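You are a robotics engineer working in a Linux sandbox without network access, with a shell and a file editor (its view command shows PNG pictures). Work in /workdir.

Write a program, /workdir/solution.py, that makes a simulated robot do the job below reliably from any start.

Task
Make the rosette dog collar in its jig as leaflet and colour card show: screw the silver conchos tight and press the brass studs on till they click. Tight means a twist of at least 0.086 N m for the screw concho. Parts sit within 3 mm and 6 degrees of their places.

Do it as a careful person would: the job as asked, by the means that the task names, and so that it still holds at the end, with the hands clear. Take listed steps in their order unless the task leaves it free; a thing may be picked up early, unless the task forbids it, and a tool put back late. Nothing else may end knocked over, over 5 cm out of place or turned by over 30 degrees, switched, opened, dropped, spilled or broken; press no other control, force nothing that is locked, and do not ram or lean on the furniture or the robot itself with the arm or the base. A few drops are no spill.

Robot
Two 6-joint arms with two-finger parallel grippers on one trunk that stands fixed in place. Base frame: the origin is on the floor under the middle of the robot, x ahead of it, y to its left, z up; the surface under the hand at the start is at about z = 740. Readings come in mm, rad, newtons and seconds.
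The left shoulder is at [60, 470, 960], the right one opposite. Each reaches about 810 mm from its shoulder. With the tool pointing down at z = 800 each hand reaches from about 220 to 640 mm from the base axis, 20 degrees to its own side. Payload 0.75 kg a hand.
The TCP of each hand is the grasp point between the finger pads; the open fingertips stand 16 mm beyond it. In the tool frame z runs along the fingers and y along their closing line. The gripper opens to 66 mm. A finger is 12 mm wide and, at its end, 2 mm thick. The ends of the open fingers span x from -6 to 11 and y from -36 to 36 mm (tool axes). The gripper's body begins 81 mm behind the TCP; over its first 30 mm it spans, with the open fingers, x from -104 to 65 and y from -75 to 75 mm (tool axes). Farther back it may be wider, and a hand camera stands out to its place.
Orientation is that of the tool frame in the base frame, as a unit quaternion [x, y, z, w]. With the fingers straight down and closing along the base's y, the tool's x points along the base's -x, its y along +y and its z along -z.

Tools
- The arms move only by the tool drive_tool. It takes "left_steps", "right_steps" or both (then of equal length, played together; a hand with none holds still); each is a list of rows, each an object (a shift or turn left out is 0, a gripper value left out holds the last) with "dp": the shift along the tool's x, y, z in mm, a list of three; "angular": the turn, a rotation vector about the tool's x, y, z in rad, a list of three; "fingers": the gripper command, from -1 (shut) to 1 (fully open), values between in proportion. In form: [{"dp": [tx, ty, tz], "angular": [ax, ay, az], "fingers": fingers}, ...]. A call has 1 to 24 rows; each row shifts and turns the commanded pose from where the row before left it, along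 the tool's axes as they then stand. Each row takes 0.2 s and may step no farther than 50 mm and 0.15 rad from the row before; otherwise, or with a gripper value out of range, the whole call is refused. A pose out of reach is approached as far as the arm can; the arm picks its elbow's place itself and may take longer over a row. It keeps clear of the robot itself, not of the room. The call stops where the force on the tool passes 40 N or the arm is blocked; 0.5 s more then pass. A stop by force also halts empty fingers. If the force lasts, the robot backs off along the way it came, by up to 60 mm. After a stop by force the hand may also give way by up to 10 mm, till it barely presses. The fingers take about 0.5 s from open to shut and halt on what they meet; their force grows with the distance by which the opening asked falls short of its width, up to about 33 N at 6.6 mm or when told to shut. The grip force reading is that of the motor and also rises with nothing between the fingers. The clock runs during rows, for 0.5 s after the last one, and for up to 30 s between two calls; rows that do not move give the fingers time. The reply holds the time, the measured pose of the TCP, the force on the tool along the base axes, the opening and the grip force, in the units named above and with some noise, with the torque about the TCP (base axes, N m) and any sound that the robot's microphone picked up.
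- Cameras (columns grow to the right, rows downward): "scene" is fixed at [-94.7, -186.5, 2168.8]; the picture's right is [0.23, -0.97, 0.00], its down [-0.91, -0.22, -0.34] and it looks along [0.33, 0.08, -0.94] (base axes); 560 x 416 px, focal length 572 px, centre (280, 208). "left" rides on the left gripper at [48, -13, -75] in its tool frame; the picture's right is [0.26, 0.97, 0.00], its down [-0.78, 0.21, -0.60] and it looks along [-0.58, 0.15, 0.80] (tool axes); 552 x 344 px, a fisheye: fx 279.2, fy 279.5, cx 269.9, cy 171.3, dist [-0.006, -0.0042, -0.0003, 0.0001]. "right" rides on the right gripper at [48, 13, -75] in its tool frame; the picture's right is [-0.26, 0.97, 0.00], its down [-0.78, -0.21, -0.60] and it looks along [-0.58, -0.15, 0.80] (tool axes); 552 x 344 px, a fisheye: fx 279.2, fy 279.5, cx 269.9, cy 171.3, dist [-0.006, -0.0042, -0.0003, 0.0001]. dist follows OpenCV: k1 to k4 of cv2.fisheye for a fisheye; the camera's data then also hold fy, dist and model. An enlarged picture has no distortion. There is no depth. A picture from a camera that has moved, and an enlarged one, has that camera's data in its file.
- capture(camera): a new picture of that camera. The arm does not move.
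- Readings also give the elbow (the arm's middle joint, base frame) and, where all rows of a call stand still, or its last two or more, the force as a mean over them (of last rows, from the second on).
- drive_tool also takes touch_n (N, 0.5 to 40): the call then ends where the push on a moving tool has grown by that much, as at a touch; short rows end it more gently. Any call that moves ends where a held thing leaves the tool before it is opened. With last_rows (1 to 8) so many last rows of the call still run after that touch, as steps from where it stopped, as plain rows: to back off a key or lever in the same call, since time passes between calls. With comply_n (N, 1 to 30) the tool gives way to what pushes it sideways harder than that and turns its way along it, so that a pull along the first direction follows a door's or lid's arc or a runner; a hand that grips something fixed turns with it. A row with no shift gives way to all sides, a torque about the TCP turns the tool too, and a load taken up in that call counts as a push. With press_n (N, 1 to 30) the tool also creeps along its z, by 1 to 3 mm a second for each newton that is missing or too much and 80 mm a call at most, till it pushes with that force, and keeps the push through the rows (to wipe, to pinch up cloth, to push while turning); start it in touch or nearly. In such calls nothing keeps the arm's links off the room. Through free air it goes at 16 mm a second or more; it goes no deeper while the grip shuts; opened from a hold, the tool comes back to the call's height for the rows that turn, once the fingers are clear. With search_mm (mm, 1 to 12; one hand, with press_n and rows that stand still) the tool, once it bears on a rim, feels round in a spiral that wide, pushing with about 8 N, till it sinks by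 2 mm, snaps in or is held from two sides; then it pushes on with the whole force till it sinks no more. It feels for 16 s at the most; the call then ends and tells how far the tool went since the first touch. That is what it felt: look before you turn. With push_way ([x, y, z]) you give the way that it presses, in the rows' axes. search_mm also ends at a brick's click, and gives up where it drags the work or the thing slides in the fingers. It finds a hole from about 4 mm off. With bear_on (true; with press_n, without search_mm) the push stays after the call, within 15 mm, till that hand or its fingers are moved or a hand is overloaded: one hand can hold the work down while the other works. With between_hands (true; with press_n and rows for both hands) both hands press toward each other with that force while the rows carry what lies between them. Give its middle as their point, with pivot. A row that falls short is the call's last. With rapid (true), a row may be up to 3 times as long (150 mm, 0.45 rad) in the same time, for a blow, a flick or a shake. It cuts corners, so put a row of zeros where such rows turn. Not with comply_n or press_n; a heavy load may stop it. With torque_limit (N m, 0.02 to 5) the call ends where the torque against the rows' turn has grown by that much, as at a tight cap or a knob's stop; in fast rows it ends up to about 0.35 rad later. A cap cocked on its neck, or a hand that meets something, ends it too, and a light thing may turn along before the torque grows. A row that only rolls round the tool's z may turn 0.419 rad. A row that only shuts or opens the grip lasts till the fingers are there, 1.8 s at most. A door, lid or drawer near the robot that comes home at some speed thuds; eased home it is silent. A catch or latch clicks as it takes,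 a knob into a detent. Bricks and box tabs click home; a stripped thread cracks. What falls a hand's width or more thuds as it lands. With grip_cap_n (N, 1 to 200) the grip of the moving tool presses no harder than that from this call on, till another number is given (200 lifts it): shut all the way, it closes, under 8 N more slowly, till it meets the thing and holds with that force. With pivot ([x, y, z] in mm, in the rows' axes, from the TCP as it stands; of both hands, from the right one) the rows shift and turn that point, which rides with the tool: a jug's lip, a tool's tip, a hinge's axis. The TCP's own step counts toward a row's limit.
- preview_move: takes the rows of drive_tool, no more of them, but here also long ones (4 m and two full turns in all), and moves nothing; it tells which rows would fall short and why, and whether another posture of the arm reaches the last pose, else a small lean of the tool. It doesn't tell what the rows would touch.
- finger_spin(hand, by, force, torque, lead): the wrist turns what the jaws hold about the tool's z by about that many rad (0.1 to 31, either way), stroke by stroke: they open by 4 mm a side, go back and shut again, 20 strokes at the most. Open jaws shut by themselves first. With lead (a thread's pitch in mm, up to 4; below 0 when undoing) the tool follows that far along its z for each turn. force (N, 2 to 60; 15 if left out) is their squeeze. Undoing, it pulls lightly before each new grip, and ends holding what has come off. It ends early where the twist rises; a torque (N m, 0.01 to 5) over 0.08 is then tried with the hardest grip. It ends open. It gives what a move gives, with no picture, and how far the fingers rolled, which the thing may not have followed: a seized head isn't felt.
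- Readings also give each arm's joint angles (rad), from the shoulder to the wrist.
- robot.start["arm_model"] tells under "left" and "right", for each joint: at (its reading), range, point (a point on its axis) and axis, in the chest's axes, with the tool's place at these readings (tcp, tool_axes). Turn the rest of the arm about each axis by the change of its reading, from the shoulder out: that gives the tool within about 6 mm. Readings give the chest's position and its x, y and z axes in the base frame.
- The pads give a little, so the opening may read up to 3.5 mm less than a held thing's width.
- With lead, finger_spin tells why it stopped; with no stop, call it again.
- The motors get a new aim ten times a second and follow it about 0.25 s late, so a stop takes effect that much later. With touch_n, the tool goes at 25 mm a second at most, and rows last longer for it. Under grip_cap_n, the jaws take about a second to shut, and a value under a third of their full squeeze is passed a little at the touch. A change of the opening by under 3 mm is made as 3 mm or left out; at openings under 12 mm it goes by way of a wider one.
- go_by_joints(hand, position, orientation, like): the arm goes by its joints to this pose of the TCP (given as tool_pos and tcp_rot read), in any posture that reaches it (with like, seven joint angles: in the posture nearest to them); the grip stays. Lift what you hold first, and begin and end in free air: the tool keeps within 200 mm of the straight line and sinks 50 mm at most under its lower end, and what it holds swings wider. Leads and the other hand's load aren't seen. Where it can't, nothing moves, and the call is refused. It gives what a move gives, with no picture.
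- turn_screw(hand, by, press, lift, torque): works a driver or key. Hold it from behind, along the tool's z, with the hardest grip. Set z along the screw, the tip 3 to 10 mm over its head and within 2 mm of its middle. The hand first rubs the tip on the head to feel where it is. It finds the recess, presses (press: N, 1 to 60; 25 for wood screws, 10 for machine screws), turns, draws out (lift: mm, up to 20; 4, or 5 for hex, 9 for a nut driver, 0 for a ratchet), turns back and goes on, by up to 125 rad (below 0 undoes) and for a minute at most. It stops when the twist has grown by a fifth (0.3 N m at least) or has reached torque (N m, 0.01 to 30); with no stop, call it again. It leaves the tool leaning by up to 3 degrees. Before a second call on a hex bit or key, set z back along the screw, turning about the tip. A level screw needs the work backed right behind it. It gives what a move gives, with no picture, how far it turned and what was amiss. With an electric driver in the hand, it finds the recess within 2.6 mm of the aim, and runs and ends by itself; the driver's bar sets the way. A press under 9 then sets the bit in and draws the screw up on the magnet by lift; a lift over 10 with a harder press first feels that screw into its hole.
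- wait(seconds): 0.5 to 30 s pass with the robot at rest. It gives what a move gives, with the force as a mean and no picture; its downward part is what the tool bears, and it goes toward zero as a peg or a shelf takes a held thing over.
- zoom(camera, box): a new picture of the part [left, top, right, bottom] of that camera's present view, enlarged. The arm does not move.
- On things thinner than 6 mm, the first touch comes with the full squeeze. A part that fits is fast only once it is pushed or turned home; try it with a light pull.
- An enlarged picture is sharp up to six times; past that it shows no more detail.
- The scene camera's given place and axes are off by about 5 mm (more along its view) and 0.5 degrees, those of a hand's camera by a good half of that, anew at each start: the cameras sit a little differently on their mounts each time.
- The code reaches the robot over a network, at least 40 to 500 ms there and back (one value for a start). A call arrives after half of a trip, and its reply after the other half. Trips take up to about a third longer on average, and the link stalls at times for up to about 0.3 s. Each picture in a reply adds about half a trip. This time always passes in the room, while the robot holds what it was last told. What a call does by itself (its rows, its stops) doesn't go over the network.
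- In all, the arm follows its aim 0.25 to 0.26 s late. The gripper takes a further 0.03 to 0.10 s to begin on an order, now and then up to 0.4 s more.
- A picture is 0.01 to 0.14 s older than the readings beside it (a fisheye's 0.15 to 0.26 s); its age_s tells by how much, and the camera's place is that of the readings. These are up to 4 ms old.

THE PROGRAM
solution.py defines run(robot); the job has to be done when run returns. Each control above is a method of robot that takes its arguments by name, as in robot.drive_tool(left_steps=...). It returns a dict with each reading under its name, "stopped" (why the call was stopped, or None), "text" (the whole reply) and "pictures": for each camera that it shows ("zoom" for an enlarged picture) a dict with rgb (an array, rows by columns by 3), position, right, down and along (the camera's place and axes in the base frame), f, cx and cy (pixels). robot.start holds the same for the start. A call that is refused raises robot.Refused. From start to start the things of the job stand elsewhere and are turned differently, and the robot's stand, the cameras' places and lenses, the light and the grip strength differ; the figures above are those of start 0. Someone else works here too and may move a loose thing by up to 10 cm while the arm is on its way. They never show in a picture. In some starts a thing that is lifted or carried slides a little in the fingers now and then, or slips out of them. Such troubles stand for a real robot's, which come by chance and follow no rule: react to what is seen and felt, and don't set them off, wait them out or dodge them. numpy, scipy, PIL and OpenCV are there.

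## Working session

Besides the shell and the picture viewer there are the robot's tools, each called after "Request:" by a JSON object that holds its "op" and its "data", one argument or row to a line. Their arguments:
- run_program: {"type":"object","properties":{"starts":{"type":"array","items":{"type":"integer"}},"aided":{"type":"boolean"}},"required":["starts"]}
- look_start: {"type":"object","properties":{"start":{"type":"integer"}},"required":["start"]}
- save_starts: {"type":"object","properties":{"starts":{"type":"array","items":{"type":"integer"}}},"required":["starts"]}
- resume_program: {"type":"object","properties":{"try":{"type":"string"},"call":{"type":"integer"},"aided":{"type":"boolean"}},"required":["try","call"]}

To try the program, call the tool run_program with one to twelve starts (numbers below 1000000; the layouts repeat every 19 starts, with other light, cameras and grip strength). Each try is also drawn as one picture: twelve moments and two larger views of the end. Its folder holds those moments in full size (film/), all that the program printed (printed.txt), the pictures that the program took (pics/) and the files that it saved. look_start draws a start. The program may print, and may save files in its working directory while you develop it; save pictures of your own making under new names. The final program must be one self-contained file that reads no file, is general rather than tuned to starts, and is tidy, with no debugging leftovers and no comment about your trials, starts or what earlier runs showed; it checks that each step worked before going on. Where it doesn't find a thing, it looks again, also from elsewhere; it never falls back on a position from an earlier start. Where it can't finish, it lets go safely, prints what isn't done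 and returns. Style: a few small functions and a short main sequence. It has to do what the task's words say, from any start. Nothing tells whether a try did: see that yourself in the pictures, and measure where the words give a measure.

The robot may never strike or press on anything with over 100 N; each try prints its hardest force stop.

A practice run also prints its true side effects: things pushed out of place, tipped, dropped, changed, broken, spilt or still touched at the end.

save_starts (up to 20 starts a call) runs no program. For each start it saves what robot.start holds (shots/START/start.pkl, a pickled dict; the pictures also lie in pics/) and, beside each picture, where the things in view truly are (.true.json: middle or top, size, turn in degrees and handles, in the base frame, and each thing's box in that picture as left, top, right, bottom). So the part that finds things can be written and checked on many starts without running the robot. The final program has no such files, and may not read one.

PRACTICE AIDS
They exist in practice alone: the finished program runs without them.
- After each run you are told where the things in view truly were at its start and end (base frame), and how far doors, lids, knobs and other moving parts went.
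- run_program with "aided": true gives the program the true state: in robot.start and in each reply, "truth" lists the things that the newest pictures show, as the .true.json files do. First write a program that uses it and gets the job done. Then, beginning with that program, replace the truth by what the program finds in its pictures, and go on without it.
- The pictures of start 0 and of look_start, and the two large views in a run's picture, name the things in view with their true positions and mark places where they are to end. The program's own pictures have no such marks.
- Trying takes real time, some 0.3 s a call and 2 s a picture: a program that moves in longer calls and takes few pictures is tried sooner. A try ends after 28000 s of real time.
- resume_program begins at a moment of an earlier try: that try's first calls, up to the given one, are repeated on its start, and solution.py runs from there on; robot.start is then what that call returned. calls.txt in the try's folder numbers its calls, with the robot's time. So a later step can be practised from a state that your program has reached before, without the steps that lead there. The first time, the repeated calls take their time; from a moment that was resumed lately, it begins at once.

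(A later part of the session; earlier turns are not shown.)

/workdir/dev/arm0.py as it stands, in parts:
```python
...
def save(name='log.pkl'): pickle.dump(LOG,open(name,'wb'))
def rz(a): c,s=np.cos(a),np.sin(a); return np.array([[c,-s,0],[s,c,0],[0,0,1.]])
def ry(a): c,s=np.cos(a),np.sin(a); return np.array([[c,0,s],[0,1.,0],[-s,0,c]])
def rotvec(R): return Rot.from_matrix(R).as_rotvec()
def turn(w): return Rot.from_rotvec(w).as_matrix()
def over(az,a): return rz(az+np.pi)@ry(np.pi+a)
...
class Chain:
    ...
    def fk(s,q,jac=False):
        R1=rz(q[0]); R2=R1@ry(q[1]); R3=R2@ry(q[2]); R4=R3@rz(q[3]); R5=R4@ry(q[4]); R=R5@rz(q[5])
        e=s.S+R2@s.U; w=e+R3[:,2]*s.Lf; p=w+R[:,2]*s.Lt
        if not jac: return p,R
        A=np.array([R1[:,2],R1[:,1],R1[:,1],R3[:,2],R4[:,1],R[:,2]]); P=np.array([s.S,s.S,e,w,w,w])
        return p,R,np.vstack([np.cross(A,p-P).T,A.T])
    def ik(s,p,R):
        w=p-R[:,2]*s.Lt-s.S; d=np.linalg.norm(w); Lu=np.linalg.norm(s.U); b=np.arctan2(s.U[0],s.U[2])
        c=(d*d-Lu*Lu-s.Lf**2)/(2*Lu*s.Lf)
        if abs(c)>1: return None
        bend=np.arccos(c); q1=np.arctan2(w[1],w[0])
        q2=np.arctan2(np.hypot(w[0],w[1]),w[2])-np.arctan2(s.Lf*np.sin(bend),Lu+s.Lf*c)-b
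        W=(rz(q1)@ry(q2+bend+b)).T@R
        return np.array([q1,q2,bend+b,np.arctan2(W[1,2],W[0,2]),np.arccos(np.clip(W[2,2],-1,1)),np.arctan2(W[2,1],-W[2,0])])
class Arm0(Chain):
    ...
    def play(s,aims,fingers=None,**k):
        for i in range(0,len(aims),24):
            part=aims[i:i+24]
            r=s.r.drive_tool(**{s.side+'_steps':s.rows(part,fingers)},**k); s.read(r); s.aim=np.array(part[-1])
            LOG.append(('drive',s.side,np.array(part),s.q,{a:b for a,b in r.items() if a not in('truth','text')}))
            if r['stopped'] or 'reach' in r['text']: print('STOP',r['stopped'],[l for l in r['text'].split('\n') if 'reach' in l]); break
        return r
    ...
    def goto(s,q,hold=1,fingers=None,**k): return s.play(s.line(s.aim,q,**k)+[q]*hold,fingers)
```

```bash
cd /workdir && ls runs/011_start1 && python3 - <<'E'
import sys; sys.path.insert(0,'dev')
from arm0 import *
st=pickle.load(open('shots/8/start.pkl','rb'))
for run in ('011_start1','011_start20','011_start8'):
  L=pickle.load(open(f'runs/{run}/log.pkl','rb'))
  for side in('left','right'):
    c=Chain(st,side); rows=[l for l in L if l[1]==side]
    lo=min((c.fk(a)[0][2],tuple(c.fk(a)[0].round())) for l in rows for a in l[2]); print(run,side,'lowest',lo)
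L=pickle.load(open(f'runs/011_start8/log.pkl','rb'))
rows=[l for l in L if l[1]=='left']
for u,v in zip(rows[:30],rows[1:]):
    print(len(v[2]),v[3],((v[3]-u[3])*1000).round(),((v[2][-1]-v[3])*1000).round(1))
E
```

```text
calls.txt
film
film.png
log.pkl
pics
printed.txt
solution.py
011_start1 left lowest (np.float64(850.7823274731863), (np.float64(606.0), np.float64(347.0), np.float64(851.0)))
011_start1 right lowest (np.float64(856.0090821883858), (np.float64(598.0), np.float64(-458.0), np.float64(856.0)))
011_start20 left lowest (np.float64(850.9412056776448), (np.float64(606.0), np.float64(347.0), np.float64(851.0)))
011_start20 right lowest (np.float64(855.9936596192417), (np.float64(598.0), np.float64(-458.0), np.float64(856.0)))
011_start8 left lowest (np.float64(851.0357056873887), (np.float64(606.0), np.float64(347.0), np.float64(851.0)))
011_start8 right lowest (np.float64(856.1562214678734), (np.float64(598.0), np.float64(-458.0), np.float64(856.0)))
2 [-0.25  0.93  0.74  0.45  1.16  2.11] [ -8.  -2.   9.  16. -19. -11.] [ -3.4 -29.1   4.3  14.7  -2.4  -4. ]
10 [-0.24  0.97  0.68  0.43  1.21  2.14] [ 14.  40. -51. -21.  46.  30.] [ 2.4  1.   5.3  5.7 -8.5 -3.9]
2 [-0.25  0.94  0.73  0.45  1.21  2.11] [-16. -28.  44.  24.   1. -28.] [ -1.9 -41.1  11.3  11.6  -1.4  -5.9]
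4 [-0.24  0.96  0.69  0.42  1.18  2.14] [ 17.  25. -37. -28. -33.  24.] [ 1.1  3.6 -1.3  9.4 -8.3 -0. ]
2 [-0.23  0.98  0.67  0.45  1.17  2.15] [  4.  18. -19.  23.  -5.  13.] [  1.1  -0.2   7.8  16.4 -11.2  -7. ]
2 [-0.25  0.96  0.71  0.43  1.21  2.12] [-16. -26.  40. -21.  35. -32.] [ -2.6 -44.   17.4   7.8  -6.4  -5. ]
8 [-0.2   0.33  1.85  0.57  0.75  1.86] [  44. -626. 1133.  143. -461. -258.] [ -1.1 -24.7   3.   14.8   3.3  -3.4]
2 [-0.19  0.34  1.87  0.56  0.73  1.84] [ 10.   6.  29. -12. -21. -14.] [ 1.4 11.6  3.7  8.8  0.2 -7.3]
14 [-0.21  0.3   1.83  0.58  0.76  1.87] [-16. -32. -40.  26.  38.  29.] [ -2.7 -26.7  -6.2  12.7   2.   -6.4]
2 [-0.19  0.29  1.87  0.56  0.73  1.88] [ 17. -14.  37. -28. -38.   4.] [  0.5 -26.9   7.2  10.4   0.3  -4.6]
3 [-0.21  0.32  1.84  0.59  0.76  1.84] [-19.  31. -31.  33.  33. -37.] [ -0.6  12.2 -11.7   7.4   7.3   2.5]
2 [-0.22  0.34  1.83  0.56  0.77  1.84] [ -3.  18. -14. -28.  12.   2.] [-1.5  8.5 -7.5  5.6  3.5 -5.4]
2 [-0.2   0.3   1.87  0.58  0.73  1.87] [ 19. -37.  40.  19. -41.  28.] [ -0.1 -24.5   2.6  16.6   4.7  -3.5]
6 [-0.59  0.    2.29  0.92  0.64  1.53] [-395. -299.  426.  337.  -88. -339.] [ -4.3 -13.7   8.6   7.6  -6.1  -4.6]
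2 [-0.59  0.02  2.28  0.91  0.62  1.53] [  2.  16. -13.  -5. -24.   2.] [ 5.7 12.6 -8.3 -5.6 -6.1 11.2]
7 [-0.6  -0.03  2.31  0.93  0.65  1.52] [-12. -45.  35.  19.  31. -17.] [ -2.6 -12.8   6.4   5.5   2.8  -1.7]
2 [-0.58  0.01  2.28  0.91  0.61  1.51] [ 19.  38. -31. -24. -38.  -6.] [ -1.5  19.4 -12.4  -0.5   0.8  -1.7]
3 [-0.6  -0.03  2.31  0.93  0.65  1.54] [-17. -38.  31.  21.  40.  32.] [ -4.2 -12.6   6.8   8.4   1.   -3.8]
2 [-0.59 -0.04  2.32  0.93  0.66  1.52] [ 14. -14.  10.   8.   7. -28.] [  1.8 -12.7   7.2   6.5   1.8  -5.8]
2 [-0.6   0.    2.29  0.92  0.62  1.53] [-16.  42. -31. -15. -37.  14.] [ -2.5  15.4 -11.5  -8.4  -1.1  10.4]
5 [-0.36  0.27  1.88  0.58  0.48  2.24] [ 241.  270. -407. -344. -139.  710.] [ 1.9 11.5 -9.1  4.8 -4.1  3.3]
2 [-0.35  0.26  1.86  0.55  0.45  2.27] [ 15.  -8. -29. -24. -28.  28.] [ -1.1 -22.7  -9.7  10.7  -0.5  -6.8]
17 [-0.36  0.3   1.89  0.59  0.49  2.23] [-18.  34.  37.  34.  33. -38.] [-2.6 12.8  3.2  6.8  6.5  1.3]
2 [-0.37  0.27  1.9   0.59  0.5   2.26] [ -5. -33.   7.   2.  17.  28.] [ -1.4 -23.9   6.6  10.6  -2.3   3.1]
3 [-0.35  0.3   1.87  0.56  0.46  2.23] [ 19.  33. -31. -26. -41. -25.] [ -0.1  13.3 -12.5   6.7  -1.3  -1.8]
2 [-0.35  0.27  1.9   0.55  0.45  2.22] [  4. -31.  33.  -7.  -9.  -8.] [ -0.4 -25.8   4.6   7.7  -0.3   0.3]
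2 [-0.36  0.3   1.86  0.58  0.49  2.26] [-14.  33. -37.  26.  35.  38.] [-5.9 11.2 -8.4 11.7  4.8 -7.8]
6 [-0.26  0.34  1.85  0.74  0.65  1.77] [  97.   42.  -14.  157.  165. -494.] [ -2.4  12.9  -9.9  14.5  10.9 -10.1]
2 [-0.25  0.34  1.82  0.76  0.68  1.77] [  9.  -2. -28.  23.  30.   7.] [  0.8 -26.8 -11.7   9.8   5.    1.2]
16 [-0.27  0.37  1.86  0.74  0.64  1.74] [-16.  30.  39. -23. -42. -31.] [-3.  13.  -0.4  2.6  7.3  2.1]
```

```bash
cd /workdir && python3 - <<'E'
import sys; sys.path.insert(0,'dev')
from arm0 import *
st=pickle.load(open('shots/8/start.pkl','rb'))
def levers(c,q):
    R1=rz(q[0]); R2=R1@ry(q[1]); R3=R2@ry(q[2]); R4=R3@rz(q[3]); R5=R4@ry(q[4]); R=R5@rz(q[5])
    u=R2@c.U; f=R3[:,2]*c.Lf; t=R[:,2]*c.Lt; g=np.array([0,0,-1.])
    m=lambda v,a:np.cross(v,g)@a/1000
    y=R1[:,1]
    return [[0],[m(u,y),m(f,y),m(t,y)],[m(f,y),m(t,y)],[m(t,R3[:,2])],[m(t,R4[:,1])],[m(R[:,0]*100,R[:,2])]]
for run in ('011_start1','011_start20','011_start8'):
  L=pickle.load(open(f'runs/{run}/log.pkl','rb'))
  for side in('left','right'):
    c=Chain(st,side); rows=[l for l in L if l[1]==side]
    print(run,side)
    for j in range(6):
        X=[];Y=[];S=[];N=[]
        for u,v in zip(rows,rows[1:]):
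            d=v[3][j]-u[3][j]
            if abs(d)>0.012 and len(v[2])>2 and abs(v[3]-u[3]).max()<0.1:
                X.append(levers(c,v[3])[j]); Y.append((v[2][-1]-v[3])[j]*1000); S.append(np.sign(d)); N.append(len(v[2]))
        X=np.array(X);Y=np.array(Y);S=np.array(S);N=np.array(N)
        w={1:[1,0.62,0.25],2:[1,0.42]}.get(j,[1]); tau=X@w
        A=np.c_[np.ones(len(S)),tau,S,S*abs(tau)]; x=np.linalg.lstsq(A,Y,rcond=None)[0]; r=Y-A@x
        print('  j',j,len(S),'c0,c,a,b',x.round(1),'tau',tau.min().round(2),tau.max().round(2),'rms',r.std().round(1),'slow',r[N>6].std().round(1),'mean signed slow',(r*S)[N>6].mean().round(1))
E
```

```text
011_start1 left
  j 0 23 c0,c,a,b [-2.2  0.   2.1  0. ] tau 0 0 rms 1.8 slow 1.4 mean signed slow -0.0
  j 1 28 c0,c,a,b [ 16.4 -78.7  10.3  23.3] tau 0.2 0.48 rms 3.2 slow 2.5 mean signed slow -0.7
  j 2 28 c0,c,a,b [-37.9 134.6  28.5 -76.6] tau 0.25 0.32 rms 5.2 slow 3.2 mean signed slow -0.3
  j 3 28 c0,c,a,b [  1.5 105.    3.1 -58.9] tau -0.09 -0.04 rms 6.6 slow 4.2 mean signed slow 0.0
  j 4 28 c0,c,a,b [ -1.1 -13.7   4.  -10. ] tau -0.01 0.09 rms 5.8 slow 4.9 mean signed slow -1.0
  j 5 27 c0,c,a,b [   2.1 -160.3   -0.7 1852.4] tau -0.0 0.0 rms 6.2 slow 3.2 mean signed slow -1.0
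011_start1 right
  j 0 26 c0,c,a,b [1.7 0.  1.5 0. ] tau 0 0 rms 1.9 slow 2.0 mean signed slow 0.4
  j 1 29 c0,c,a,b [ 13.2 -68.7  10.6  23.1] tau 0.17 0.43 rms 3.3 slow 3.3 mean signed slow 0.1
  j 2 29 c0,c,a,b [  1.5 -23.4   8.2  -6.4] tau 0.24 0.31 rms 3.2 slow 2.9 mean signed slow -2.3
  j 3 27 c0,c,a,b [-32.2 214.7  -4.5 121.4] tau 0.02 0.08 rms 6.4 slow 7.6 mean signed slow -3.1
  j 4 29 c0,c,a,b [ 10.8 -73.2   3.6  12.9] tau -0.02 0.08 rms 4.0 slow 4.9 mean signed slow 0.5
  j 5 26 c0,c,a,b [   8.9  476.6   -0.  -142.2] tau -0.0 0.0 rms 6.5 slow 6.6 mean signed slow -2.4
011_start20 left
  j 0 22 c0,c,a,b [-2.9  0.   2.7  0. ] tau 0 0 rms 2.0 slow 1.9 mean signed slow 0.1
  j 1 28 c0,c,a,b [ 15.9 -77.5  11.7  16.4] tau 0.2 0.48 rms 2.8 slow 2.9 mean signed slow -0.3
  j 2 28 c0,c,a,b [-37.5 141.7  21.7 -53.3] tau 0.25 0.32 rms 5.9 slow 7.3 mean signed slow -0.7
  j 3 28 c0,c,a,b [  2.3  60.5   3.4 -59. ] tau -0.09 -0.04 rms 5.8 slow 4.2 mean signed slow -1.6
  j 4 28 c0,c,a,b [ -1.8 -24.4   3.1  11. ] tau -0.01 0.1 rms 4.9 slow 5.9 mean signed slow -0.9
  j 5 26 c0,c,a,b [  -0.1 -112.3    0.7  570.9] tau -0.0 0.0 rms 4.5 slow 3.3 mean signed slow -1.3
011_start20 right
  j 0 26 c0,c,a,b [2.1 0.  2.6 0. ] tau 0 0 rms 2.3 slow 2.6 mean signed slow -0.3
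  j 1 29 c0,c,a,b [ 17.  -69.   11.2  20.4] tau 0.17 0.43 rms 3.1 slow 2.9 mean signed slow 0.5
  j 2 29 c0,c,a,b [ 12.5 -72.8  22.1 -61. ] tau 0.24 0.31 rms 3.3 slow 2.0 mean signed slow -1.0
  j 3 28 c0,c,a,b [-32.3 285.2  -2.1  76.7] tau 0.02 0.08 rms 8.2 slow 8.5 mean signed slow -2.7
  j 4 29 c0,c,a,b [ 10.9 -34.1   1.9  28.8] tau -0.02 0.08 rms 3.3 slow 2.7 mean signed slow -1.3
  j 5 27 c0,c,a,b [   7.5 -286.1   -3.7 2945. ] tau -0.0 0.0 rms 7.0 slow 6.2 mean signed slow -1.7
011_start8 left
  j 0 27 c0,c,a,b [-1.8  0.   1.9  0. ] tau 0 0 rms 1.3 slow 1.5 mean signed slow 0.1
  j 1 28 c0,c,a,b [ 16.4 -74.    7.3  35.9] tau 0.2 0.48 rms 2.0 slow 2.0 mean signed slow -0.3
  j 2 28 c0,c,a,b [-17.5  59.7  11.6 -16.1] tau 0.25 0.32 rms 3.7 slow 4.2 mean signed slow -1.7
  j 3 27 c0,c,a,b [ 18.3 184.5   1.3 -11. ] tau -0.08 -0.04 rms 4.6 slow 3.8 mean signed slow -0.4
  j 4 28 c0,c,a,b [  1.3 -29.5   1.1  47.1] tau -0.01 0.1 rms 4.0 slow 5.0 mean signed slow -1.1
  j 5 27 c0,c,a,b [  -2.7  562.     0.6 -354.8] tau -0.0 0.0 rms 4.6 slow 4.8 mean signed slow 0.2
011_start8 right
  j 0 21 c0,c,a,b [0.1 0.  2.4 0. ] tau 0 0 rms 1.8 slow 1.7 mean signed slow 0.2
  j 1 29 c0,c,a,b [ 14.4 -73.1  10.5  25.5] tau 0.17 0.43 rms 2.2 slow 2.1 mean signed slow -0.4
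  j 2 28 c0,c,a,b [-15.9  53.5   4.8  11.3] tau 0.24 0.31 rms 2.9 slow 2.7 mean signed slow -1.5
  j 3 29 c0,c,a,b [-24.7 195.3  -5.4 146.3] tau 0.02 0.08 rms 7.1 slow 7.6 mean signed slow -3.6
  j 4 29 c0,c,a,b [  5.7 -67.    5.4   4.2] tau -0.02 0.08 rms 4.7 slow 4.8 mean signed slow -0.1
  j 5 28 c0,c,a,b [   9.1  624.4    1.8 -799.4] tau -0.0 0.0 rms 5.6 slow 4.6 mean signed slow -1.1
```

```bash
cd /workdir && cat > dev/e7.py <<'E'
def run(robot):
    a=Arm0(robot,'left')
    p=np.array([520,120,900.]); az=np.arctan2(p[1]-470,p[0]-60)
    q=a.ik(p,over(az+0.5,0.6)); print(q)
    a.goto(q); a.goto(q+[0,0.05,0,0,0,0]); q=a.aim.copy()
    for j in (4,3,5,0,2,1):
        st=0.004 if j>2 else 0.002 if j==0 else 0.005
        for k in list(range(1,17))+list(range(15,-1,-1)):
            t=q.copy(); t[j]+=k*st; a.play([t,t])
    save()
E
cat dev/arm0.py dev/e7.py > solution.py
```

```text
(no output)
```

Request:
{"op": "run_program", "data": {
  "starts": [8]
}}

```text
start 8: the program ran to its end; ended at 193 s after 195 calls; force stops 0; side effects: none; picture: runs/012_start8/film.png
truly, at the start (base frame, mm): face strap middle [518.0, -7.0, 756.0], turned -89.0 degrees; large leather rosette middle [498.0, 324.0, 760.0], turned -86.0 degrees; large leather rosette middle [503.0, 266.0, 760.0], turned -86.0 degrees; large leather rosette middle [494.0, 382.0, 760.0], turned -86.0 degrees; small leather rosette middle [443.0, 262.0, 760.0], turned -86.0 degrees; small leather rosette middle [434.0, 377.0, 760.0], turned -86.0 degrees; small leather rosette middle [438.0, 319.0, 760.0], turned -86.0 degrees; screw concho middle [532.0, -299.0, 745.0], turned -35.0 degrees; screw concho middle [452.0, -113.0, 745.0], turned 28.0 degrees;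 screw concho middle [412.0, -196.0, 745.0], turned 39.0 degrees; brass stud middle [385.0, -58.0, 746.0], turned 134.0 degrees; brass stud middle [440.0, 92.0, 746.0], turned 132.0 degrees; brass stud middle [670.0, -139.0, 746.0], turned 78.0 degrees; brass stud middle [479.0, -274.0, 746.0], turned 138.0 degrees; brass stud middle [412.0, 137.0, 746.0], turned -52.0 degrees; brass stud middle [468.0, 55.0, 746.0], turned -8.0 degrees
truly, at the end (base frame, mm): face strap middle [518.0, -7.0, 756.0], turned -89.0 degrees; large leather rosette middle [498.0, 324.0, 760.0], turned -86.0 degrees; large leather rosette middle [503.0, 266.0, 760.0], turned -86.0 degrees; large leather rosette middle [494.0, 382.0, 760.0], turned -86.0 degrees; small leather rosette middle [443.0, 262.0, 760.0], turned -86.0 degrees; small leather rosette middle [434.0, 377.0, 760.0], turned -86.0 degrees; small leather rosette middle [438.0, 319.0, 760.0], turned -86.0 degrees; screw concho middle [532.0, -299.0, 745.0], turned -35.0 degrees; screw concho middle [452.0, -113.0, 745.0], turned 28.0 degrees; screw concho middle [412.0, -196.0, 745.0], turned 39.0 degrees; brass stud middle [385.0, -58.0, 746.0], turned 134.0 degrees; brass stud middle [440.0, 92.0, 746.0], turned 132.0 degrees; brass stud middle [670.0, -139.0, 746.0], turned 78.0 degrees; brass stud middle [479.0, -274.0, 746.0], turned 138.0 degrees; brass stud middle [412.0, 137.0, 746.0], turned -52.0 degrees; brass stud middle [468.0, 55.0, 746.0], turned -8.0 degrees
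[-0.76  0.55  1.43  0.52  0.72  2.21]
```

```bash
cd /workdir && python3 - <<'E'
import sys; sys.path.insert(0,'dev')
from arm0 import *
np.set_printoptions(linewidth=250,precision=1)
L=pickle.load(open('runs/012_start8/log.pkl','rb'))
L=L[-192:]
for n,j in enumerate((4,3,5,0,2,1)):
    S=L[n*32:n*32+32]; O=np.array([(l[2][-1]-l[3])*1000 for l in S]); Q=np.array([l[3] for l in S])*1000
    print('joint',j,'offset',O[:,j]); print('   others moved (ptp)',np.ptp(Q,axis=0))
E
```

```text
joint 4 offset [  1.9  -1.    3.    1.7   5.7   0.9   4.9   3.8  -3.3   0.8  -0.    4.    4.8   3.1  -4.8  -0.8  -5.1 -11.4  -1.2  -5.4  -9.3  -9.3 -11.   -7.2 -11.2  -8.2 -12.2  -4.   -8.   -8.1 -10.3 -14.1]
   others moved (ptp) [ 0.9  8.4  9.2 11.  65.3 13. ]
joint 3 offset [ 5.5  9.6 -3.6  0.5  5.4  4.5 -0.4  3.6  7.6 -3.6  3.4  7.4  6.6 10.5 -2.6  2.3 -1.6 -5.6 -2.4 -6.3 -1.5 -5.5 -4.5 -1.6 -5.6 -0.7 -4.7 -1.7 -5.6 -9.7 -3.7 -7.6]
   others moved (ptp) [ 1.7  3.4  2.1 64.2  7.2 13.9]
joint 5 offset [  5.2   9.1   7.1  10.1   5.1   9.2   3.9   6.1  -1.8   2.2   6.1  -3.9   0.1   4.1   1.    5.1   1.1   1.1  -2.9  -6.9  -3.8  -7.8  -6.9 -10.9  -7.8  -2.9  -6.8  -2.8  -6.8  -1.9  -5.9  -9.9]
   others moved (ptp) [ 0.6  2.2  4.4 10.9  9.8 60.1]
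joint 0 offset [ 2.2  0.8  1.1  1.7  3.2  3.7  4.   4.2  2.8  2.4  4.   3.1  1.5  2.1  1.7  2.  -0.  -1.5 -0.5 -0.9 -0.6 -2.2 -1.   0.2 -0.4 -0.3 -0.6  0.9 -0.8  0.4  2.  -0.5]
   others moved (ptp) [30.2  0.7  7.1  7.4 12.1 15.8]
joint 2 offset [  0.9   2.3   1.9  -1.4   3.3  -2.1  -1.5   3.3   4.1   4.3  -1.5   2.5   4.9   1.7   1.3   4.8  -0.5  -3.7  -8.5 -10.   -3.2  -7.9  -5.7  -5.9  -9.1  -7.1  -9.2  -8.5  -6.6  -8.2  -7.4  -8.9]
   others moved (ptp) [ 2.   1.  71.4 15.  10.5 17. ]
joint 1 offset [ -0.8   4.    8.   12.3  10.6   9.3  10.   10.    8.7   9.6   7.4   8.9  12.    8.4  12.2  13.    6.7   1.7  -3.3  -8.9 -14.  -18.8 -23.5 -28.5 -32.2 -31.8 -34.7 -34.4 -35.9 -33.6 -33.5 -35.6]
   others moved (ptp) [ 1.5 63.2  7.6 10.2 10.8 16.1]
```

```bash
cd /workdir && python3 - <<'E'
import sys; sys.path.insert(0,'dev')
from arm0 import *
np.set_printoptions(linewidth=250,precision=1)
st=pickle.load(open('shots/8/start.pkl','rb')); c=Chain(st,'left')
L=pickle.load(open('runs/012_start8/log.pkl','rb'))
L=L[-192:]
for n in (0,5):
  S=L[n*32:n*32+32]; q0=S[0][2][-1]
  for l in S:
    raw=np.delete(l[4]['left_joint angles'],2)*c.sign
    p,R=c.fk(l[2][-1]); 
    print(l[4]['t'],((l[2][-1]-q0)*1000).round(),((raw-q0)*1000).round(),'perr',l[4]['left_tool_pos']-p,'rerr',rotvec(R.T@Rot.from_quat(l[4]['left_tcp_rot']).as_matrix())*1000)
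E
```

```text
9.3 [0. 0. 0. 0. 0. 0.] [-0. -8.  4.  4. -2. -8.] perr [0.4 0.5 3.4] rerr [-2.9  6.2 -7.1]
10.3 [0. 0. 0. 0. 4. 0.] [-0. -8.  4.  1.  5. -4.] perr [-0.1  0.4  3.3] rerr [-0.8  1.8 -5.6]
11.2 [0. 0. 0. 0. 8. 0.] [-0. -8.  4.  1.  5. -4.] perr [ 0.2 -0.3  3.4] rerr [-4.   4.2 -5.6]
12.2 [ 0.  0.  0.  0. 12.  0.] [-0. -6.  2. -3. 10.  1.] perr [0.  0.1 3.3] rerr [-3.7  2.4 -4.6]
13.2 [ 0.  0.  0.  0. 16.  0.] [-0. -6.  2. -3. 10.  1.] perr [ 0.4 -0.6  3.4] rerr [-6.9  4.8 -4.6]
14.1 [ 0.  0.  0.  0. 20.  0.] [-0. -6.  2.  2. 19.  1.] perr [0.3 0.2 3.1] rerr [-1.   6.5  0.1]
15.1 [ 0.  0.  0.  0. 24.  0.] [-0. -6.  2.  4. 19.  1.] perr [ 0.7 -0.5  3.2] rerr [-4.2  8.9  0.1]
16.0 [ 0.  0.  0.  0. 28.  0.] [-0. -6.  2.  2. 24.  3.] perr [ 0.6 -0.3  3. ] rerr [-4.   4.7  1. ]
17.0 [ 0.  0.  0.  0. 32.  0.] [-0. -6.  1.  2. 35. -1.] perr [0.1 0.8 2.8] rerr [ 1.8  2.1 -2.7]
18.0 [ 0.  0.  0.  0. 36.  0.] [-0. -5.  1.  2. 35. -2.] perr [0.4 0.  3. ] rerr [-1.5  4.4 -2.8]
18.9 [ 0.  0.  0.  0. 40.  0.] [-0. -5.  1.  1. 40. -1.] perr [ 0.3 -0.1  2.9] rerr [-2.5  2.8 -4.1]
19.9 [ 0.  0.  0.  0. 44.  0.] [-0. -5.  1.  1. 40. -1.] perr [ 0.6 -0.8  3. ] rerr [-5.7  5.2 -4.1]
20.9 [ 0.  0.  0.  0. 48.  0.] [-0. -5.  1. -1. 43.  1.] perr [ 0.6 -0.8  2.7] rerr [-5.8  4.9 -1.2]
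21.8 [ 0.  0.  0.  0. 52.  0.] [-0. -5.  1. -1. 49.  3.] perr [ 0.4 -1.   2.5] rerr [-5.4  3.1 -0.1]
22.8 [ 0.  0.  0.  0. 56.  0.] [-0. -5.  1. -1. 61.  3.] perr [-0.1  0.5  2.2] rerr [-0.8 -1.4 -0. ]
23.7 [ 0.  0.  0.  0. 60.  0.] [-0. -5.  1.  1. 61. -1.] perr [ 0.5 -0.2  2.3] rerr [-1.5  2.8 -1.5]
24.7 [ 0.  0.  0.  0. 56.  0.] [-0. -3. -1.  1. 61. -1.] perr [0.1 0.5 2.2] rerr [ 1.7  0.4 -1.5]
25.6 [ 0.  0.  0.  0. 52.  0.] [-0. -3. -5.  1. 63. -1.] perr [0.3 1.  2.8] rerr [ 7.4 -2.2 -2.9]
26.6 [ 0.  0.  0.  0. 48.  0.] [-0. -3. -5.  1. 49.  1.] perr [ 0.8 -0.8  2.9] rerr [-3.3  4.7 -2.6]
27.5 [ 0.  0.  0.  0. 44.  0.] [-0. -3. -5. -1. 49.  3.] perr [ 0.2 -0.1  2.4] rerr [ 1.7  0.3 -2.1]
28.5 [ 0.  0.  0.  0. 40.  0.] [-0. -1. -5. -1. 49.  3.] perr [0.  0.6 2.1] rerr [ 4.9 -2.1 -2.1]
29.4 [ 0.  0.  0.  0. 36.  0.] [-0. -1. -5.  6. 45. -8.] perr [1.  1.2 2.3] rerr [ 7.7  1.9 -6.4]
30.4 [ 0.  0.  0.  0. 32.  0.] [-0. -1. -5. -3. 43.  3.] perr [-0.2  0.4  1.8] rerr [ 3.2 -4.4 -2.3]
31.4 [ 0.  0.  0.  0. 28.  0.] [-0. -1. -5.  1. 35.  3.] perr [0.5 0.1 2. ] rerr [ 3.9 -0.3  1.1]
32.3 [ 0.  0.  0.  0. 24.  0.] [-0. -1. -5.  1. 35.  3.] perr [0.3 0.8 1.8] rerr [ 7.1 -2.7  1.1]
33.3 [ 0.  0.  0.  0. 20.  0.] [-0. -1. -5.  1. 28.  1.] perr [0.3 0.4 1.7] rerr [ 2.8 -2.  -0.9]
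34.2 [ 0.  0.  0.  0. 16.  0.] [-0. -1. -5.  1. 28.  1.] perr [0.  1.1 1.4] rerr [ 6.  -4.4 -0.9]
35.2 [ 0.  0.  0.  0. 12.  0.] [-0. -1. -5. -1. 16.  3.] perr [ 0.8 -0.5  1.6] rerr [-0.5  0.2 -1.6]
36.1 [0. 0. 0. 0. 8. 0.] [-0. -1. -5. -1. 16.  3.] perr [0.5 0.2 1.3] rerr [ 2.7 -2.2 -1.6]
37.1 [0. 0. 0. 0. 4. 0.] [-0. -1. -5.  8. 12. -8.] perr [1.2 1.  1.8] rerr [ 5.7  3.3 -5.9]
38.1 [0. 0. 0. 0. 0. 0.] [-0.  1. -5. -3. 10.  5.] perr [-0.3  0.7  1.2] rerr [ 4.9 -4.7 -0.7]
39.0 [ 0.  0.  0.  0. -4.  0.] [-0.  1. -5. -3. 10.  5.] perr [-0.6  1.3  0.9] rerr [ 6.2 -7.  -1.3]
163.3 [0. 0. 0. 0. 0. 0.] [-1.  1.  9.  6. -1. -8.] perr [-1.6  1.6 -3.3] rerr [ 5.  -5.  -0.5]
164.3 [0. 5. 0. 0. 0. 0.] [ -1.   1.   9.  11.  -5. -15.] perr [-0.7  0.9 -0.2] rerr [ 4.   3.  -5.9]
165.5 [ 0. 10.  0.  0.  0.  0.] [-1.  3.  8.  8.  4. -9.] perr [-1.1  1.7  2.5] rerr [ 6.6  2.2 -4.2]
166.4 [ 0. 15.  0.  0.  0.  0.] [-1.  3.  8.  8. -1. -8.] perr [-0.2  0.6  4.7] rerr [-0.2  7.1 -4.8]
167.4 [ 0. 20.  0.  0.  0.  0.] [-1. 10.  8.  8. -1. -9.] perr [-0.2  0.6  4.1] rerr [ 0.4  6.5 -3.6]
168.3 [ 0. 25.  0.  0.  0.  0.] [-1. 17.  8.  8. -1. -9.] perr [-0.3  0.5  3.7] rerr [ 1.6  6.5 -4.2]
169.3 [ 0. 30.  0.  0.  0.  0.] [-1. 20.  6.  9. -0. -9.] perr [-0.2  0.5  3.9] rerr [ 0.4  7.9 -3.5]
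170.3 [ 0. 35.  0.  0.  0.  0.] [-1. 25.  6.  9. -0. -9.] perr [-0.   0.5  4. ] rerr [-0.5  6.1 -4.6]
171.2 [ 0. 40.  0.  0.  0.  0.] [-1. 32.  6.  9. -0. -9.] perr [-0.2  0.7  3.6] rerr [ 2.6  5.3 -4.8]
172.2 [ 0. 45.  0.  0.  0.  0.] [-1. 36.  6.  9. -0. -9.] perr [0.1 0.5 4.1] rerr [ 1.8  5.4 -5.9]
173.1 [ 0. 50.  0.  0.  0.  0.] [ -1.  43.   4.   9.  -0. -11.] perr [0.  0.6 3.4] rerr [ 0.6  6.9 -5.2]
174.1 [ 0. 55.  0.  0.  0.  0.] [ -1.  46.   4.   9.  -0. -13.] perr [0.4 0.6 4. ] rerr [ 1.8  6.8 -5.8]
175.0 [ 0. 60.  0.  0.  0.  0.] [ -1.  48.   4.  11.  -1. -13.] perr [0.6 0.1 5.8] rerr [-0.6 10.9 -7.4]
176.0 [ 0. 65.  0.  0.  0.  0.] [-1. 57.  4.  6.  4. -8.] perr [-0.6  0.4  3.6] rerr [ 1.   4.4 -3.7]
176.9 [ 0. 70.  0.  0.  0.  0.] [-1. 58.  4.  6.  2. -9.] perr [ 0.1 -0.1  5.7] rerr [-0.9  8.4 -7.3]
177.9 [ 0. 75.  0.  0.  0.  0.] [ -1.  62.   4.   6.  -0. -11.] perr [ 0.4 -0.1  6.2] rerr [-1.7  8.  -8.5]
178.9 [ 0. 70.  0.  0.  0.  0.] [-1. 64.  4.  6.  2. -9.] perr [-0.5  0.5  2.9] rerr [ 2.4  1.8 -6.4]
179.8 [ 0. 65.  0.  0.  0.  0.] [ -1.  64.   4.  11.   2. -15.] perr [0.1 1.  0.4] rerr [ 7.6  1.4 -6.2]
180.8 [ 0. 60.  0.  0.  0.  0.] [ -1.  64.   4.  11.   4. -15.] perr [-0.5  1.7 -2.5] rerr [ 9.9 -2.7 -4.6]
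181.7 [ 0. 55.  0.  0.  0.  0.] [-0. 64.  2.  1.  6.  1.] perr [-2.2  1.9 -6.1] rerr [  9.8 -12.5   4.8]
182.7 [ 0. 50.  0.  0.  0.  0.] [-0. 64.  2.  4. -1. -6.] perr [-1.5  1.6 -8.5] rerr [  7.2 -12.2   3. ]
183.7 [ 0. 45.  0.  0.  0.  0.] [-0. 64.  2.  6.  6. -6.] perr [ -2.1   3.1 -11.3] rerr [ 15.7 -18.7   4.2]
184.6 [ 0. 40.  0.  0.  0.  0.] [-0. 64.  2.  4.  4. -9.] perr [ -2.5   3.3 -13.8] rerr [ 17.2 -22.7   1.5]
185.6 [ 0. 35.  0.  0.  0.  0.] [-0. 64.  2.  4. -1. -6.] perr [ -2.4   2.2 -16.3] rerr [ 13.1 -22.4   5.4]
186.5 [ 0. 30.  0.  0.  0.  0.] [-0. 62.  2.  2. -0. -1.] perr [ -3.    2.8 -19.1] rerr [ 16.2 -28.6  11.4]
187.5 [ 0. 25.  0.  0.  0.  0.] [-0. 57.  2.  6. -3. -6.] perr [ -2.6   2.8 -18.3] rerr [ 16.4 -24.1   8.3]
188.5 [ 0. 20.  0.  0.  0.  0.] [-0. 55.  2.  4. -0. -2.] perr [ -3.2   3.4 -20. ] rerr [ 20.  -30.3  12.3]
189.4 [ 0. 15.  0.  0.  0.  0.] [-0. 50.  2.  8. -0. -9.] perr [ -2.8   3.5 -19.6] rerr [ 18.2 -27.6   8.7]
190.4 [ 0. 10.  0.  0.  0.  0.] [-0. 46.  2.  6.  4. -6.] perr [ -3.2   4.1 -21.1] rerr [ 23.2 -30.    8.9]
191.4 [0. 5. 0. 0. 0. 0.] [-0. 39.  2.  8.  4. -9.] perr [ -2.8   3.8 -19.6] rerr [ 20.8 -27.8   7. ]
192.3 [0. 0. 0. 0. 0. 0.] [-0. 34.  2.  8. -0. -9.] perr [ -2.4   2.9 -19.2] rerr [ 18.4 -25.1   5.3]
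193.3 [ 0. -5.  0.  0.  0.  0.] [-0. 31.  2.  8. -0. -6.] perr [ -2.7   3.1 -20.5] rerr [ 19.7 -28.7  10.9]
```

```bash
cd /workdir && cat > dev/t1.py <<'E'
import sys; sys.path.insert(0,'dev')
from arm0 import *
np.set_printoptions(linewidth=250,precision=2)
st=pickle.load(open('shots/8/start.pkl','rb')); c=Chain(st,'left')
a=Arm0(type('R',(),{'start':st}),'left')
p0,R0=c.fk(a.q)
L=pickle.load(open('runs/012_start8/log.pkl','rb'))[-192:]
raw=np.array([np.delete(l[4]['left_joint angles'],2)*c.sign for l in L])
D=np.diag([-1,1,-1.])
def hyp(name,R):
    r=Rot.from_matrix(R)
    k,s=name
    if k=='none': return R
    if k=='quat': return Rot.from_quat(np.round(r.as_quat()/s)*s).as_matrix()
    if k=='rv': return turn(np.round(r.as_rotvec()/s)*s)
    if k=='mat':
        M=np.round(R/s)*s; U,_,V=np.linalg.svd(M); return U@V
    if k=='zy':
        M=np.round(R/s)*s; z=M[:,2]/np.linalg.norm(M[:,2]); y=M[:,1]-z*(z@M[:,1]); y/=np.linalg.norm(y); return np.c_[np.cross(y,z),y,z]
    if k=='zx':
        M=np.round(R/s)*s; z=M[:,2]/np.linalg.norm(M[:,2]); x=M[:,0]-z*(z@M[:,0]); x/=np.linalg.norm(x); return np.c_[x,np.cross(z,x),z]
    return Rot.from_euler(k,np.round(r.as_euler(k)/s)*s).as_matrix()
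def score(name,Ro):
    A=np.array([c.ik(c.fk(l[2][-1])[0],hyp(name,Ro@c.fk(l[2][-1])[1])) for l in L])
    out=[]
    for j,w in((3,.003),(4,.003),(5,.003)):
        q=A[0,j];Q=[]
        for x in A[:,j]: q=np.clip(q,x-w,x+w);Q.append(q)
        out.append(np.diff(np.array(Q)-raw[:,j]).std()*1000)
    return np.array(out)
H=[('none',0)]+[(k,s) for k in('quat','rv','mat','zy','zx','xyz','XYZ','ZYZ') for s in(0.001,0.005,0.01,np.radians(0.5),np.radians(1))]
for Ro in (np.eye(3),D@R0.T):
    res=sorted((score(h,Ro).sum(),h) for h in H); print(score(('none',0),Ro),res[:4])
E
python3 dev/t1.py; head -30 runs/012_start8/calls.txt | cut -c1-400
```

```text
[3.32 3.01 4.15] [(np.float64(10.433644148242674), ('xyz', 0.001)), (np.float64(10.433805361017122), ('zx', 0.001)), (np.float64(10.446444347537653), ('zy', 0.001)), (np.float64(10.449094016065882), ('ZYZ', 0.001))]
[3.32 3.01 4.15] [(np.float64(10.440351773141039), ('quat', 0.001)), (np.float64(10.476049913972528), ('XYZ', 0.001)), (np.float64(10.480315308334013), ('none', 0)), (np.float64(10.494004570841124), ('ZYZ', 0.001))]
1 5.5 s drive_tool
2 7.4 s drive_tool
3 8.4 s drive_tool
4 9.3 s drive_tool
5 10.3 s drive_tool
6 11.2 s drive_tool
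7 12.2 s drive_tool
8 13.2 s drive_tool
9 14.1 s drive_tool
10 15.1 s drive_tool
11 16.0 s drive_tool
12 17.0 s drive_tool
13 18.0 s drive_tool
14 18.9 s drive_tool
15 19.9 s drive_tool
16 20.9 s drive_tool
17 21.8 s drive_tool
18 22.8 s drive_tool
19 23.7 s drive_tool
20 24.7 s drive_tool
21 25.6 s drive_tool
22 26.6 s drive_tool
23 27.5 s drive_tool
24 28.5 s drive_tool
25 29.4 s drive_tool
26 30.4 s drive_tool
27 31.4 s drive_tool
28 32.3 s drive_tool
29 33.3 s drive_tool
30 34.2 s drive_tool
```

```bash
cd /workdir && cat > dev/t2.py <<'E'
import sys; sys.path.insert(0,'dev')
from arm0 import *
np.set_printoptions(linewidth=250,precision=2)
st=pickle.load(open('shots/8/start.pkl','rb')); c=Chain(st,'left')
L=pickle.load(open('runs/012_start8/log.pkl','rb'))[-192:]
raw=np.array([np.delete(l[4]['left_joint angles'],2)*c.sign for l in L])
aim=np.array([l[2][-1] for l in L]); F=[c.fk(q,True) for q in aim]
Rb=Rot.from_matrix([f[1] for f in F]); Ji=np.array([np.linalg.inv(f[2])[:,3:] for f in F])
def hyp(k,s,r):
    if k=='none': return r
    if k=='quat': return Rot.from_quat(np.round(r.as_quat()/s)*s)
    if k=='rv': return Rot.from_rotvec(np.round(r.as_rotvec()/s)*s)
    if k=='mat': return Rot.from_matrix(np.round(r.as_matrix()/s)*s)
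    if k in('zy','zx'):
        M=np.round(r.as_matrix()/s)*s; z=M[:,:,2]/np.linalg.norm(M[:,:,2],axis=1)[:,None]; y=M[:,:,1 if k=='zy' else 0]; y=y-z*(z*y).sum(1)[:,None]; y/=np.linalg.norm(y,axis=1)[:,None]
        return Rot.from_matrix(np.stack([np.cross(y,z),y,z] if k=='zy' else [y,np.cross(z,y),z],2))
    return Rot.from_euler(k,np.round(r.as_euler(k)/s)*s)
y=np.diff((raw-aim)[:,3:],axis=0).ravel()
rng=np.random.default_rng(0)
for k in('quat','rv','mat','zy','zx','xyz','ZYZ'):
  for s in((0.005,0.01) if k in('quat','rv','mat','zy','zx') else (0.01,np.radians(.5),np.radians(1))):
    best=(0,)
    for i in range(1500):
        o=rng.uniform(-.012,.012,3); r=Rot.from_rotvec(o)*Rb
        w=(hyp(k,s,r)*r.inv()).as_rotvec(); d=np.einsum('nij,nj->ni',Ji,w)
        cc=np.corrcoef(np.diff(d[:,3:],axis=0).ravel(),y)[0,1]
        if cc>best[0]: best=(cc,o*1000)
    print(k,round(s,4),best)
E
python3 dev/t2.py
```

```text
quat 0.005 (np.float64(0.1197547143273886), array([ 4.46,  6.52, -2.43]))
quat 0.01 (np.float64(0.16802392066834698), array([-2.12,  7.5 ,  1.29]))
rv 0.005 (np.float64(0.16258310198903642), array([ 10.17,   1.08, -11.02]))
rv 0.01 (np.float64(0.19923846065216771), array([ 5.34, -8.22, -3.37]))
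mat 0.005 (np.float64(0.1627982868919164), array([ 4.3 , 10.59, -3.6 ]))
mat 0.01 (np.float64(0.1862030496526937), array([9.51, 7.77, 3.58]))
zy 0.005 (np.float64(0.1890359824017648), array([-0.38, 11.17,  6.59]))
zy 0.01 (np.float64(0.19531408487370058), array([-2.09, -4.12, -6.74]))
zx 0.005 (np.float64(0.20360357617352712), array([-10.48,  11.52,  10.67]))
zx 0.01 (np.float64(0.19477965424460927), array([-2.63, -4.23, -6.12]))
xyz 0.01 (np.float64(0.1535142203398262), array([-1.3 , -7.58,  6.54]))
xyz 0.0087 (np.float64(0.1317389508388883), array([1.38, 1.43, 3.82]))
xyz 0.0175 (np.float64(0.1577460290070579), array([ 5.64,  1.5 , 10.42]))
ZYZ 0.01 (np.float64(0.14623075628945706), array([  8.22,  -5.66, -11.37]))
ZYZ 0.0087 (np.float64(0.16793710254760508), array([ 6.03, -4.85,  2.63]))
ZYZ 0.0175 (np.float64(0.144265958953261), array([ 3.45, -9.37, -5.93]))
```

```bash
cd /workdir && cat > dev/e8.py <<'E'
def run(robot):
    a=Arm0(robot,'left')
    p=np.array([520,120,900.]); az=np.arctan2(p[1]-470,p[0]-60)
    q=a.ik(p,over(az+0.5,0.6))
    a.goto(q); a.goto(q+[0,0.05,0,0,0,0]); q=a.aim.copy()
    def sh(tag): print(tag,((a.qraw-q)*1000).round().astype(int),a.last['left_tcp_rot'],a.last['left_tool_pos'])
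    for k in range(4): a.play([q,q]); sh('still')
    for k in range(8):
        t=q.copy(); t[5]+=0.04*(k%2==0); a.play([t,t]); sh('tog')
    for k in range(40):
        t=q.copy(); t[5]+=0.0015*k; a.play([t,t]); sh(k*1.5)
    r=robot.preview_move(left_steps=[{'dp':[0,0,0]}]); print(r['text']); print([k for k in r])
    r=robot.preview_move(left_steps=[{'dp':[0,0,900]}]); print(r['text'])
    save()
E
cat dev/arm0.py dev/e8.py > solution.py
```

```text
(no output)
```

Request:
{"op": "run_program", "data": {
  "starts": [8]
}}

```text
start 8: the program ran to its end; ended at 59 s after 57 calls; force stops 0; side effects: none; picture: runs/013_start8/film.png
truly, at the start (base frame, mm): face strap middle [518.0, -7.0, 756.0], turned -89.0 degrees; large leather rosette middle [498.0, 324.0, 760.0], turned -86.0 degrees; large leather rosette middle [503.0, 266.0, 760.0], turned -86.0 degrees; large leather rosette middle [494.0, 382.0, 760.0], turned -86.0 degrees; small leather rosette middle [443.0, 262.0, 760.0], turned -86.0 degrees; small leather rosette middle [434.0, 377.0, 760.0], turned -86.0 degrees; small leather rosette middle [438.0, 319.0, 760.0], turned -86.0 degrees; screw concho middle [532.0, -299.0, 745.0], turned -35.0 degrees; screw concho middle [452.0, -113.0, 745.0], turned 28.0 degrees; screw concho middle [412.0, -196.0, 745.0], turned 39.0 degrees; brass stud middle [385.0, -58.0, 746.0], turned 134.0 degrees; brass stud middle [440.0, 92.0, 746.0], turned 132.0 degrees; brass stud middle [670.0, -139.0, 746.0], turned 78.0 degrees; brass stud middle [479.0, -274.0, 746.0], turned 138.0 degrees; brass stud middle [412.0, 137.0, 746.0], turned -52.0 degrees; brass stud middle [468.0, 55.0, 746.0], turned -8.0 degrees
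truly, at the end (base frame, mm): face strap middle [518.0, -7.0, 756.0], turned -89.0 degrees; large leather rosette middle [498.0, 324.0, 760.0], turned -86.0 degrees; large leather rosette middle [503.0, 266.0, 760.0], turned -86.0 degrees; large leather rosette middle [494.0, 382.0, 760.0], turned -86.0 degrees; small leather rosette middle [443.0, 262.0, 760.0], turned -86.0 degrees; small leather rosette middle [434.0, 377.0, 760.0], turned -86.0 degrees; small leather rosette middle [438.0, 319.0, 760.0], turned -86.0 degrees; screw concho middle [532.0, -299.0, 745.0], turned -35.0 degrees; screw concho middle [452.0, -113.0, 745.0], turned 28.0 degrees; screw concho middle [412.0, -196.0, 745.0], turned 39.0 degrees; brass stud middle [385.0, -58.0, 746.0], turned 134.0 degrees; brass stud middle [440.0, 92.0, 746.0], turned 132.0 degrees; brass stud middle [670.0, -139.0, 746.0], turned 78.0 degrees; brass stud middle [479.0, -274.0, 746.0], turned 138.0 degrees; brass stud middle [412.0, 137.0, 746.0], turned -52.0 degrees; brass stud middle [468.0, 55.0, 746.0], turned -8.0 degrees
277, 0.005] [517.5, 123.1, 872.8]
16.5 [ 0 -3  2  4  0 12] [0.957, -0.083, 0.277, 0.005] [517.4, 123.1, 872.6]
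18.0 [ 0 -3  2  4 -1 12] [0.957, -0.083, 0.277, 0.005] [517.4, 123.1, 872.3]
19.5 [ 0 -3  2  2 -1 22] [0.957, -0.087, 0.276, 0.004] [517.3, 123.0, 872.1]
21.0 [ 0 -3  2  2 -1 22] [0.957, -0.087, 0.276, 0.004] [517.3, 123.0, 872.1]
22.5 [ 0 -3  2  2 -1 22] [0.957, -0.087, 0.276, 0.004] [517.4, 123.0, 872.1]
24.0 [ 0 -1  2  2 -1 22] [0.957, -0.087, 0.276, 0.004] [517.5, 123.0, 872.1]
25.5 [ 2 -1  2  2 -1 22] [0.957, -0.087, 0.276, 0.004] [517.6, 123.0, 872.1]
27.0 [ 2 -1  1  1  0 29] [0.957, -0.09, 0.276, 0.003] [517.5, 123.1, 872.0]
28.5 [ 2 -1  1  1  2 29] [0.957, -0.09, 0.276, 0.002] [517.5, 123.4, 872.0]
30.0 [ 2 -1  1  1  2 29] [0.957, -0.09, 0.276, 0.002] [517.5, 123.3, 872.1]
31.5 [ 2 -1  1  1  2 29] [0.957, -0.09, 0.276, 0.002] [517.6, 123.2, 872.1]
33.0 [ 0 -1 -1  1  4 29] [0.957, -0.09, 0.276, 0.002] [517.6, 123.1, 872.1]
34.5 [ 0 -1 -1  1  4 39] [0.957, -0.093, 0.276, 0.002] [517.6, 123.0, 872.1]
36.0 [ 0 -1 -1  1  4 39] [0.957, -0.093, 0.276, 0.002] [517.7, 122.9, 872.2]
37.5 [ 0 -1 -3  1  4 39] [0.957, -0.093, 0.276, 0.002] [517.7, 122.8, 872.2]
39.0 [ 0  1 -3  1  4 39] [0.957, -0.093, 0.276, 0.002] [517.8, 122.8, 872.2]
40.5 [ 0  1 -3  1  4 39] [0.957, -0.093, 0.276, 0.002] [517.8, 122.7, 872.3]
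42.0 [ 2  1 -3 -1  4 46] [0.956, -0.097, 0.275, 0.0] [517.8, 122.7, 872.2]
43.5 [ 2  1 -3 -1  4 46] [0.956, -0.097, 0.275, 0.0] [517.8, 122.8, 872.0]
45.0 [ 2  1 -3 -1  4 46] [0.956, -0.097, 0.275, 0.0] [517.8, 122.8, 871.9]
46.5 [ 2  1 -3 -1  4 46] [0.956, -0.097, 0.275, 0.0] [517.8, 122.9, 871.8]
48.0 [ 2  1 -3 -1  4 46] [0.956, -0.097, 0.275, 0.0] [517.8, 123.0, 871.8]
49.5 [ 2  1 -3 -1  4 53] [0.956, -0.1, 0.276, -0.001] [517.9, 123.2, 871.9]
51.0 [ 2  1 -3 -1  4 53] [0.956, -0.1, 0.276, -0.001] [517.9, 123.2, 871.8]
52.5 [ 2  1 -3 -3  4 57] [0.956, -0.101, 0.275, -0.001] [517.7, 123.0, 871.7]
54.0 [ 2  1 -3 -3  4 57] [0.956, -0.101, 0.275, -0.001] [517.8, 122.9, 871.8]
55.5 [ 2  1 -3 -3  4 57] [0.956, -0.101, 0.275, -0.001] [517.9, 122.9, 871.9]
57.0 [ 2  1 -5 -3  4 66] [0.956, -0.105, 0.275, -0.001] [517.9, 122.8, 871.9]
58.5 [ 2  1 -3 -3  4 66] [0.956, -0.105, 0.275, -0.001] [517.9, 122.9, 871.7]
every row is in reach
['stopped', 'text', 'every row is in reach', 'pictures']
left hand would fall short: row 1 (row 1: joint 2 at its end (1 is at the shoulder); short by 703.0 mm and 0.0 rad; no clear posture reaches the last pose from here)
```

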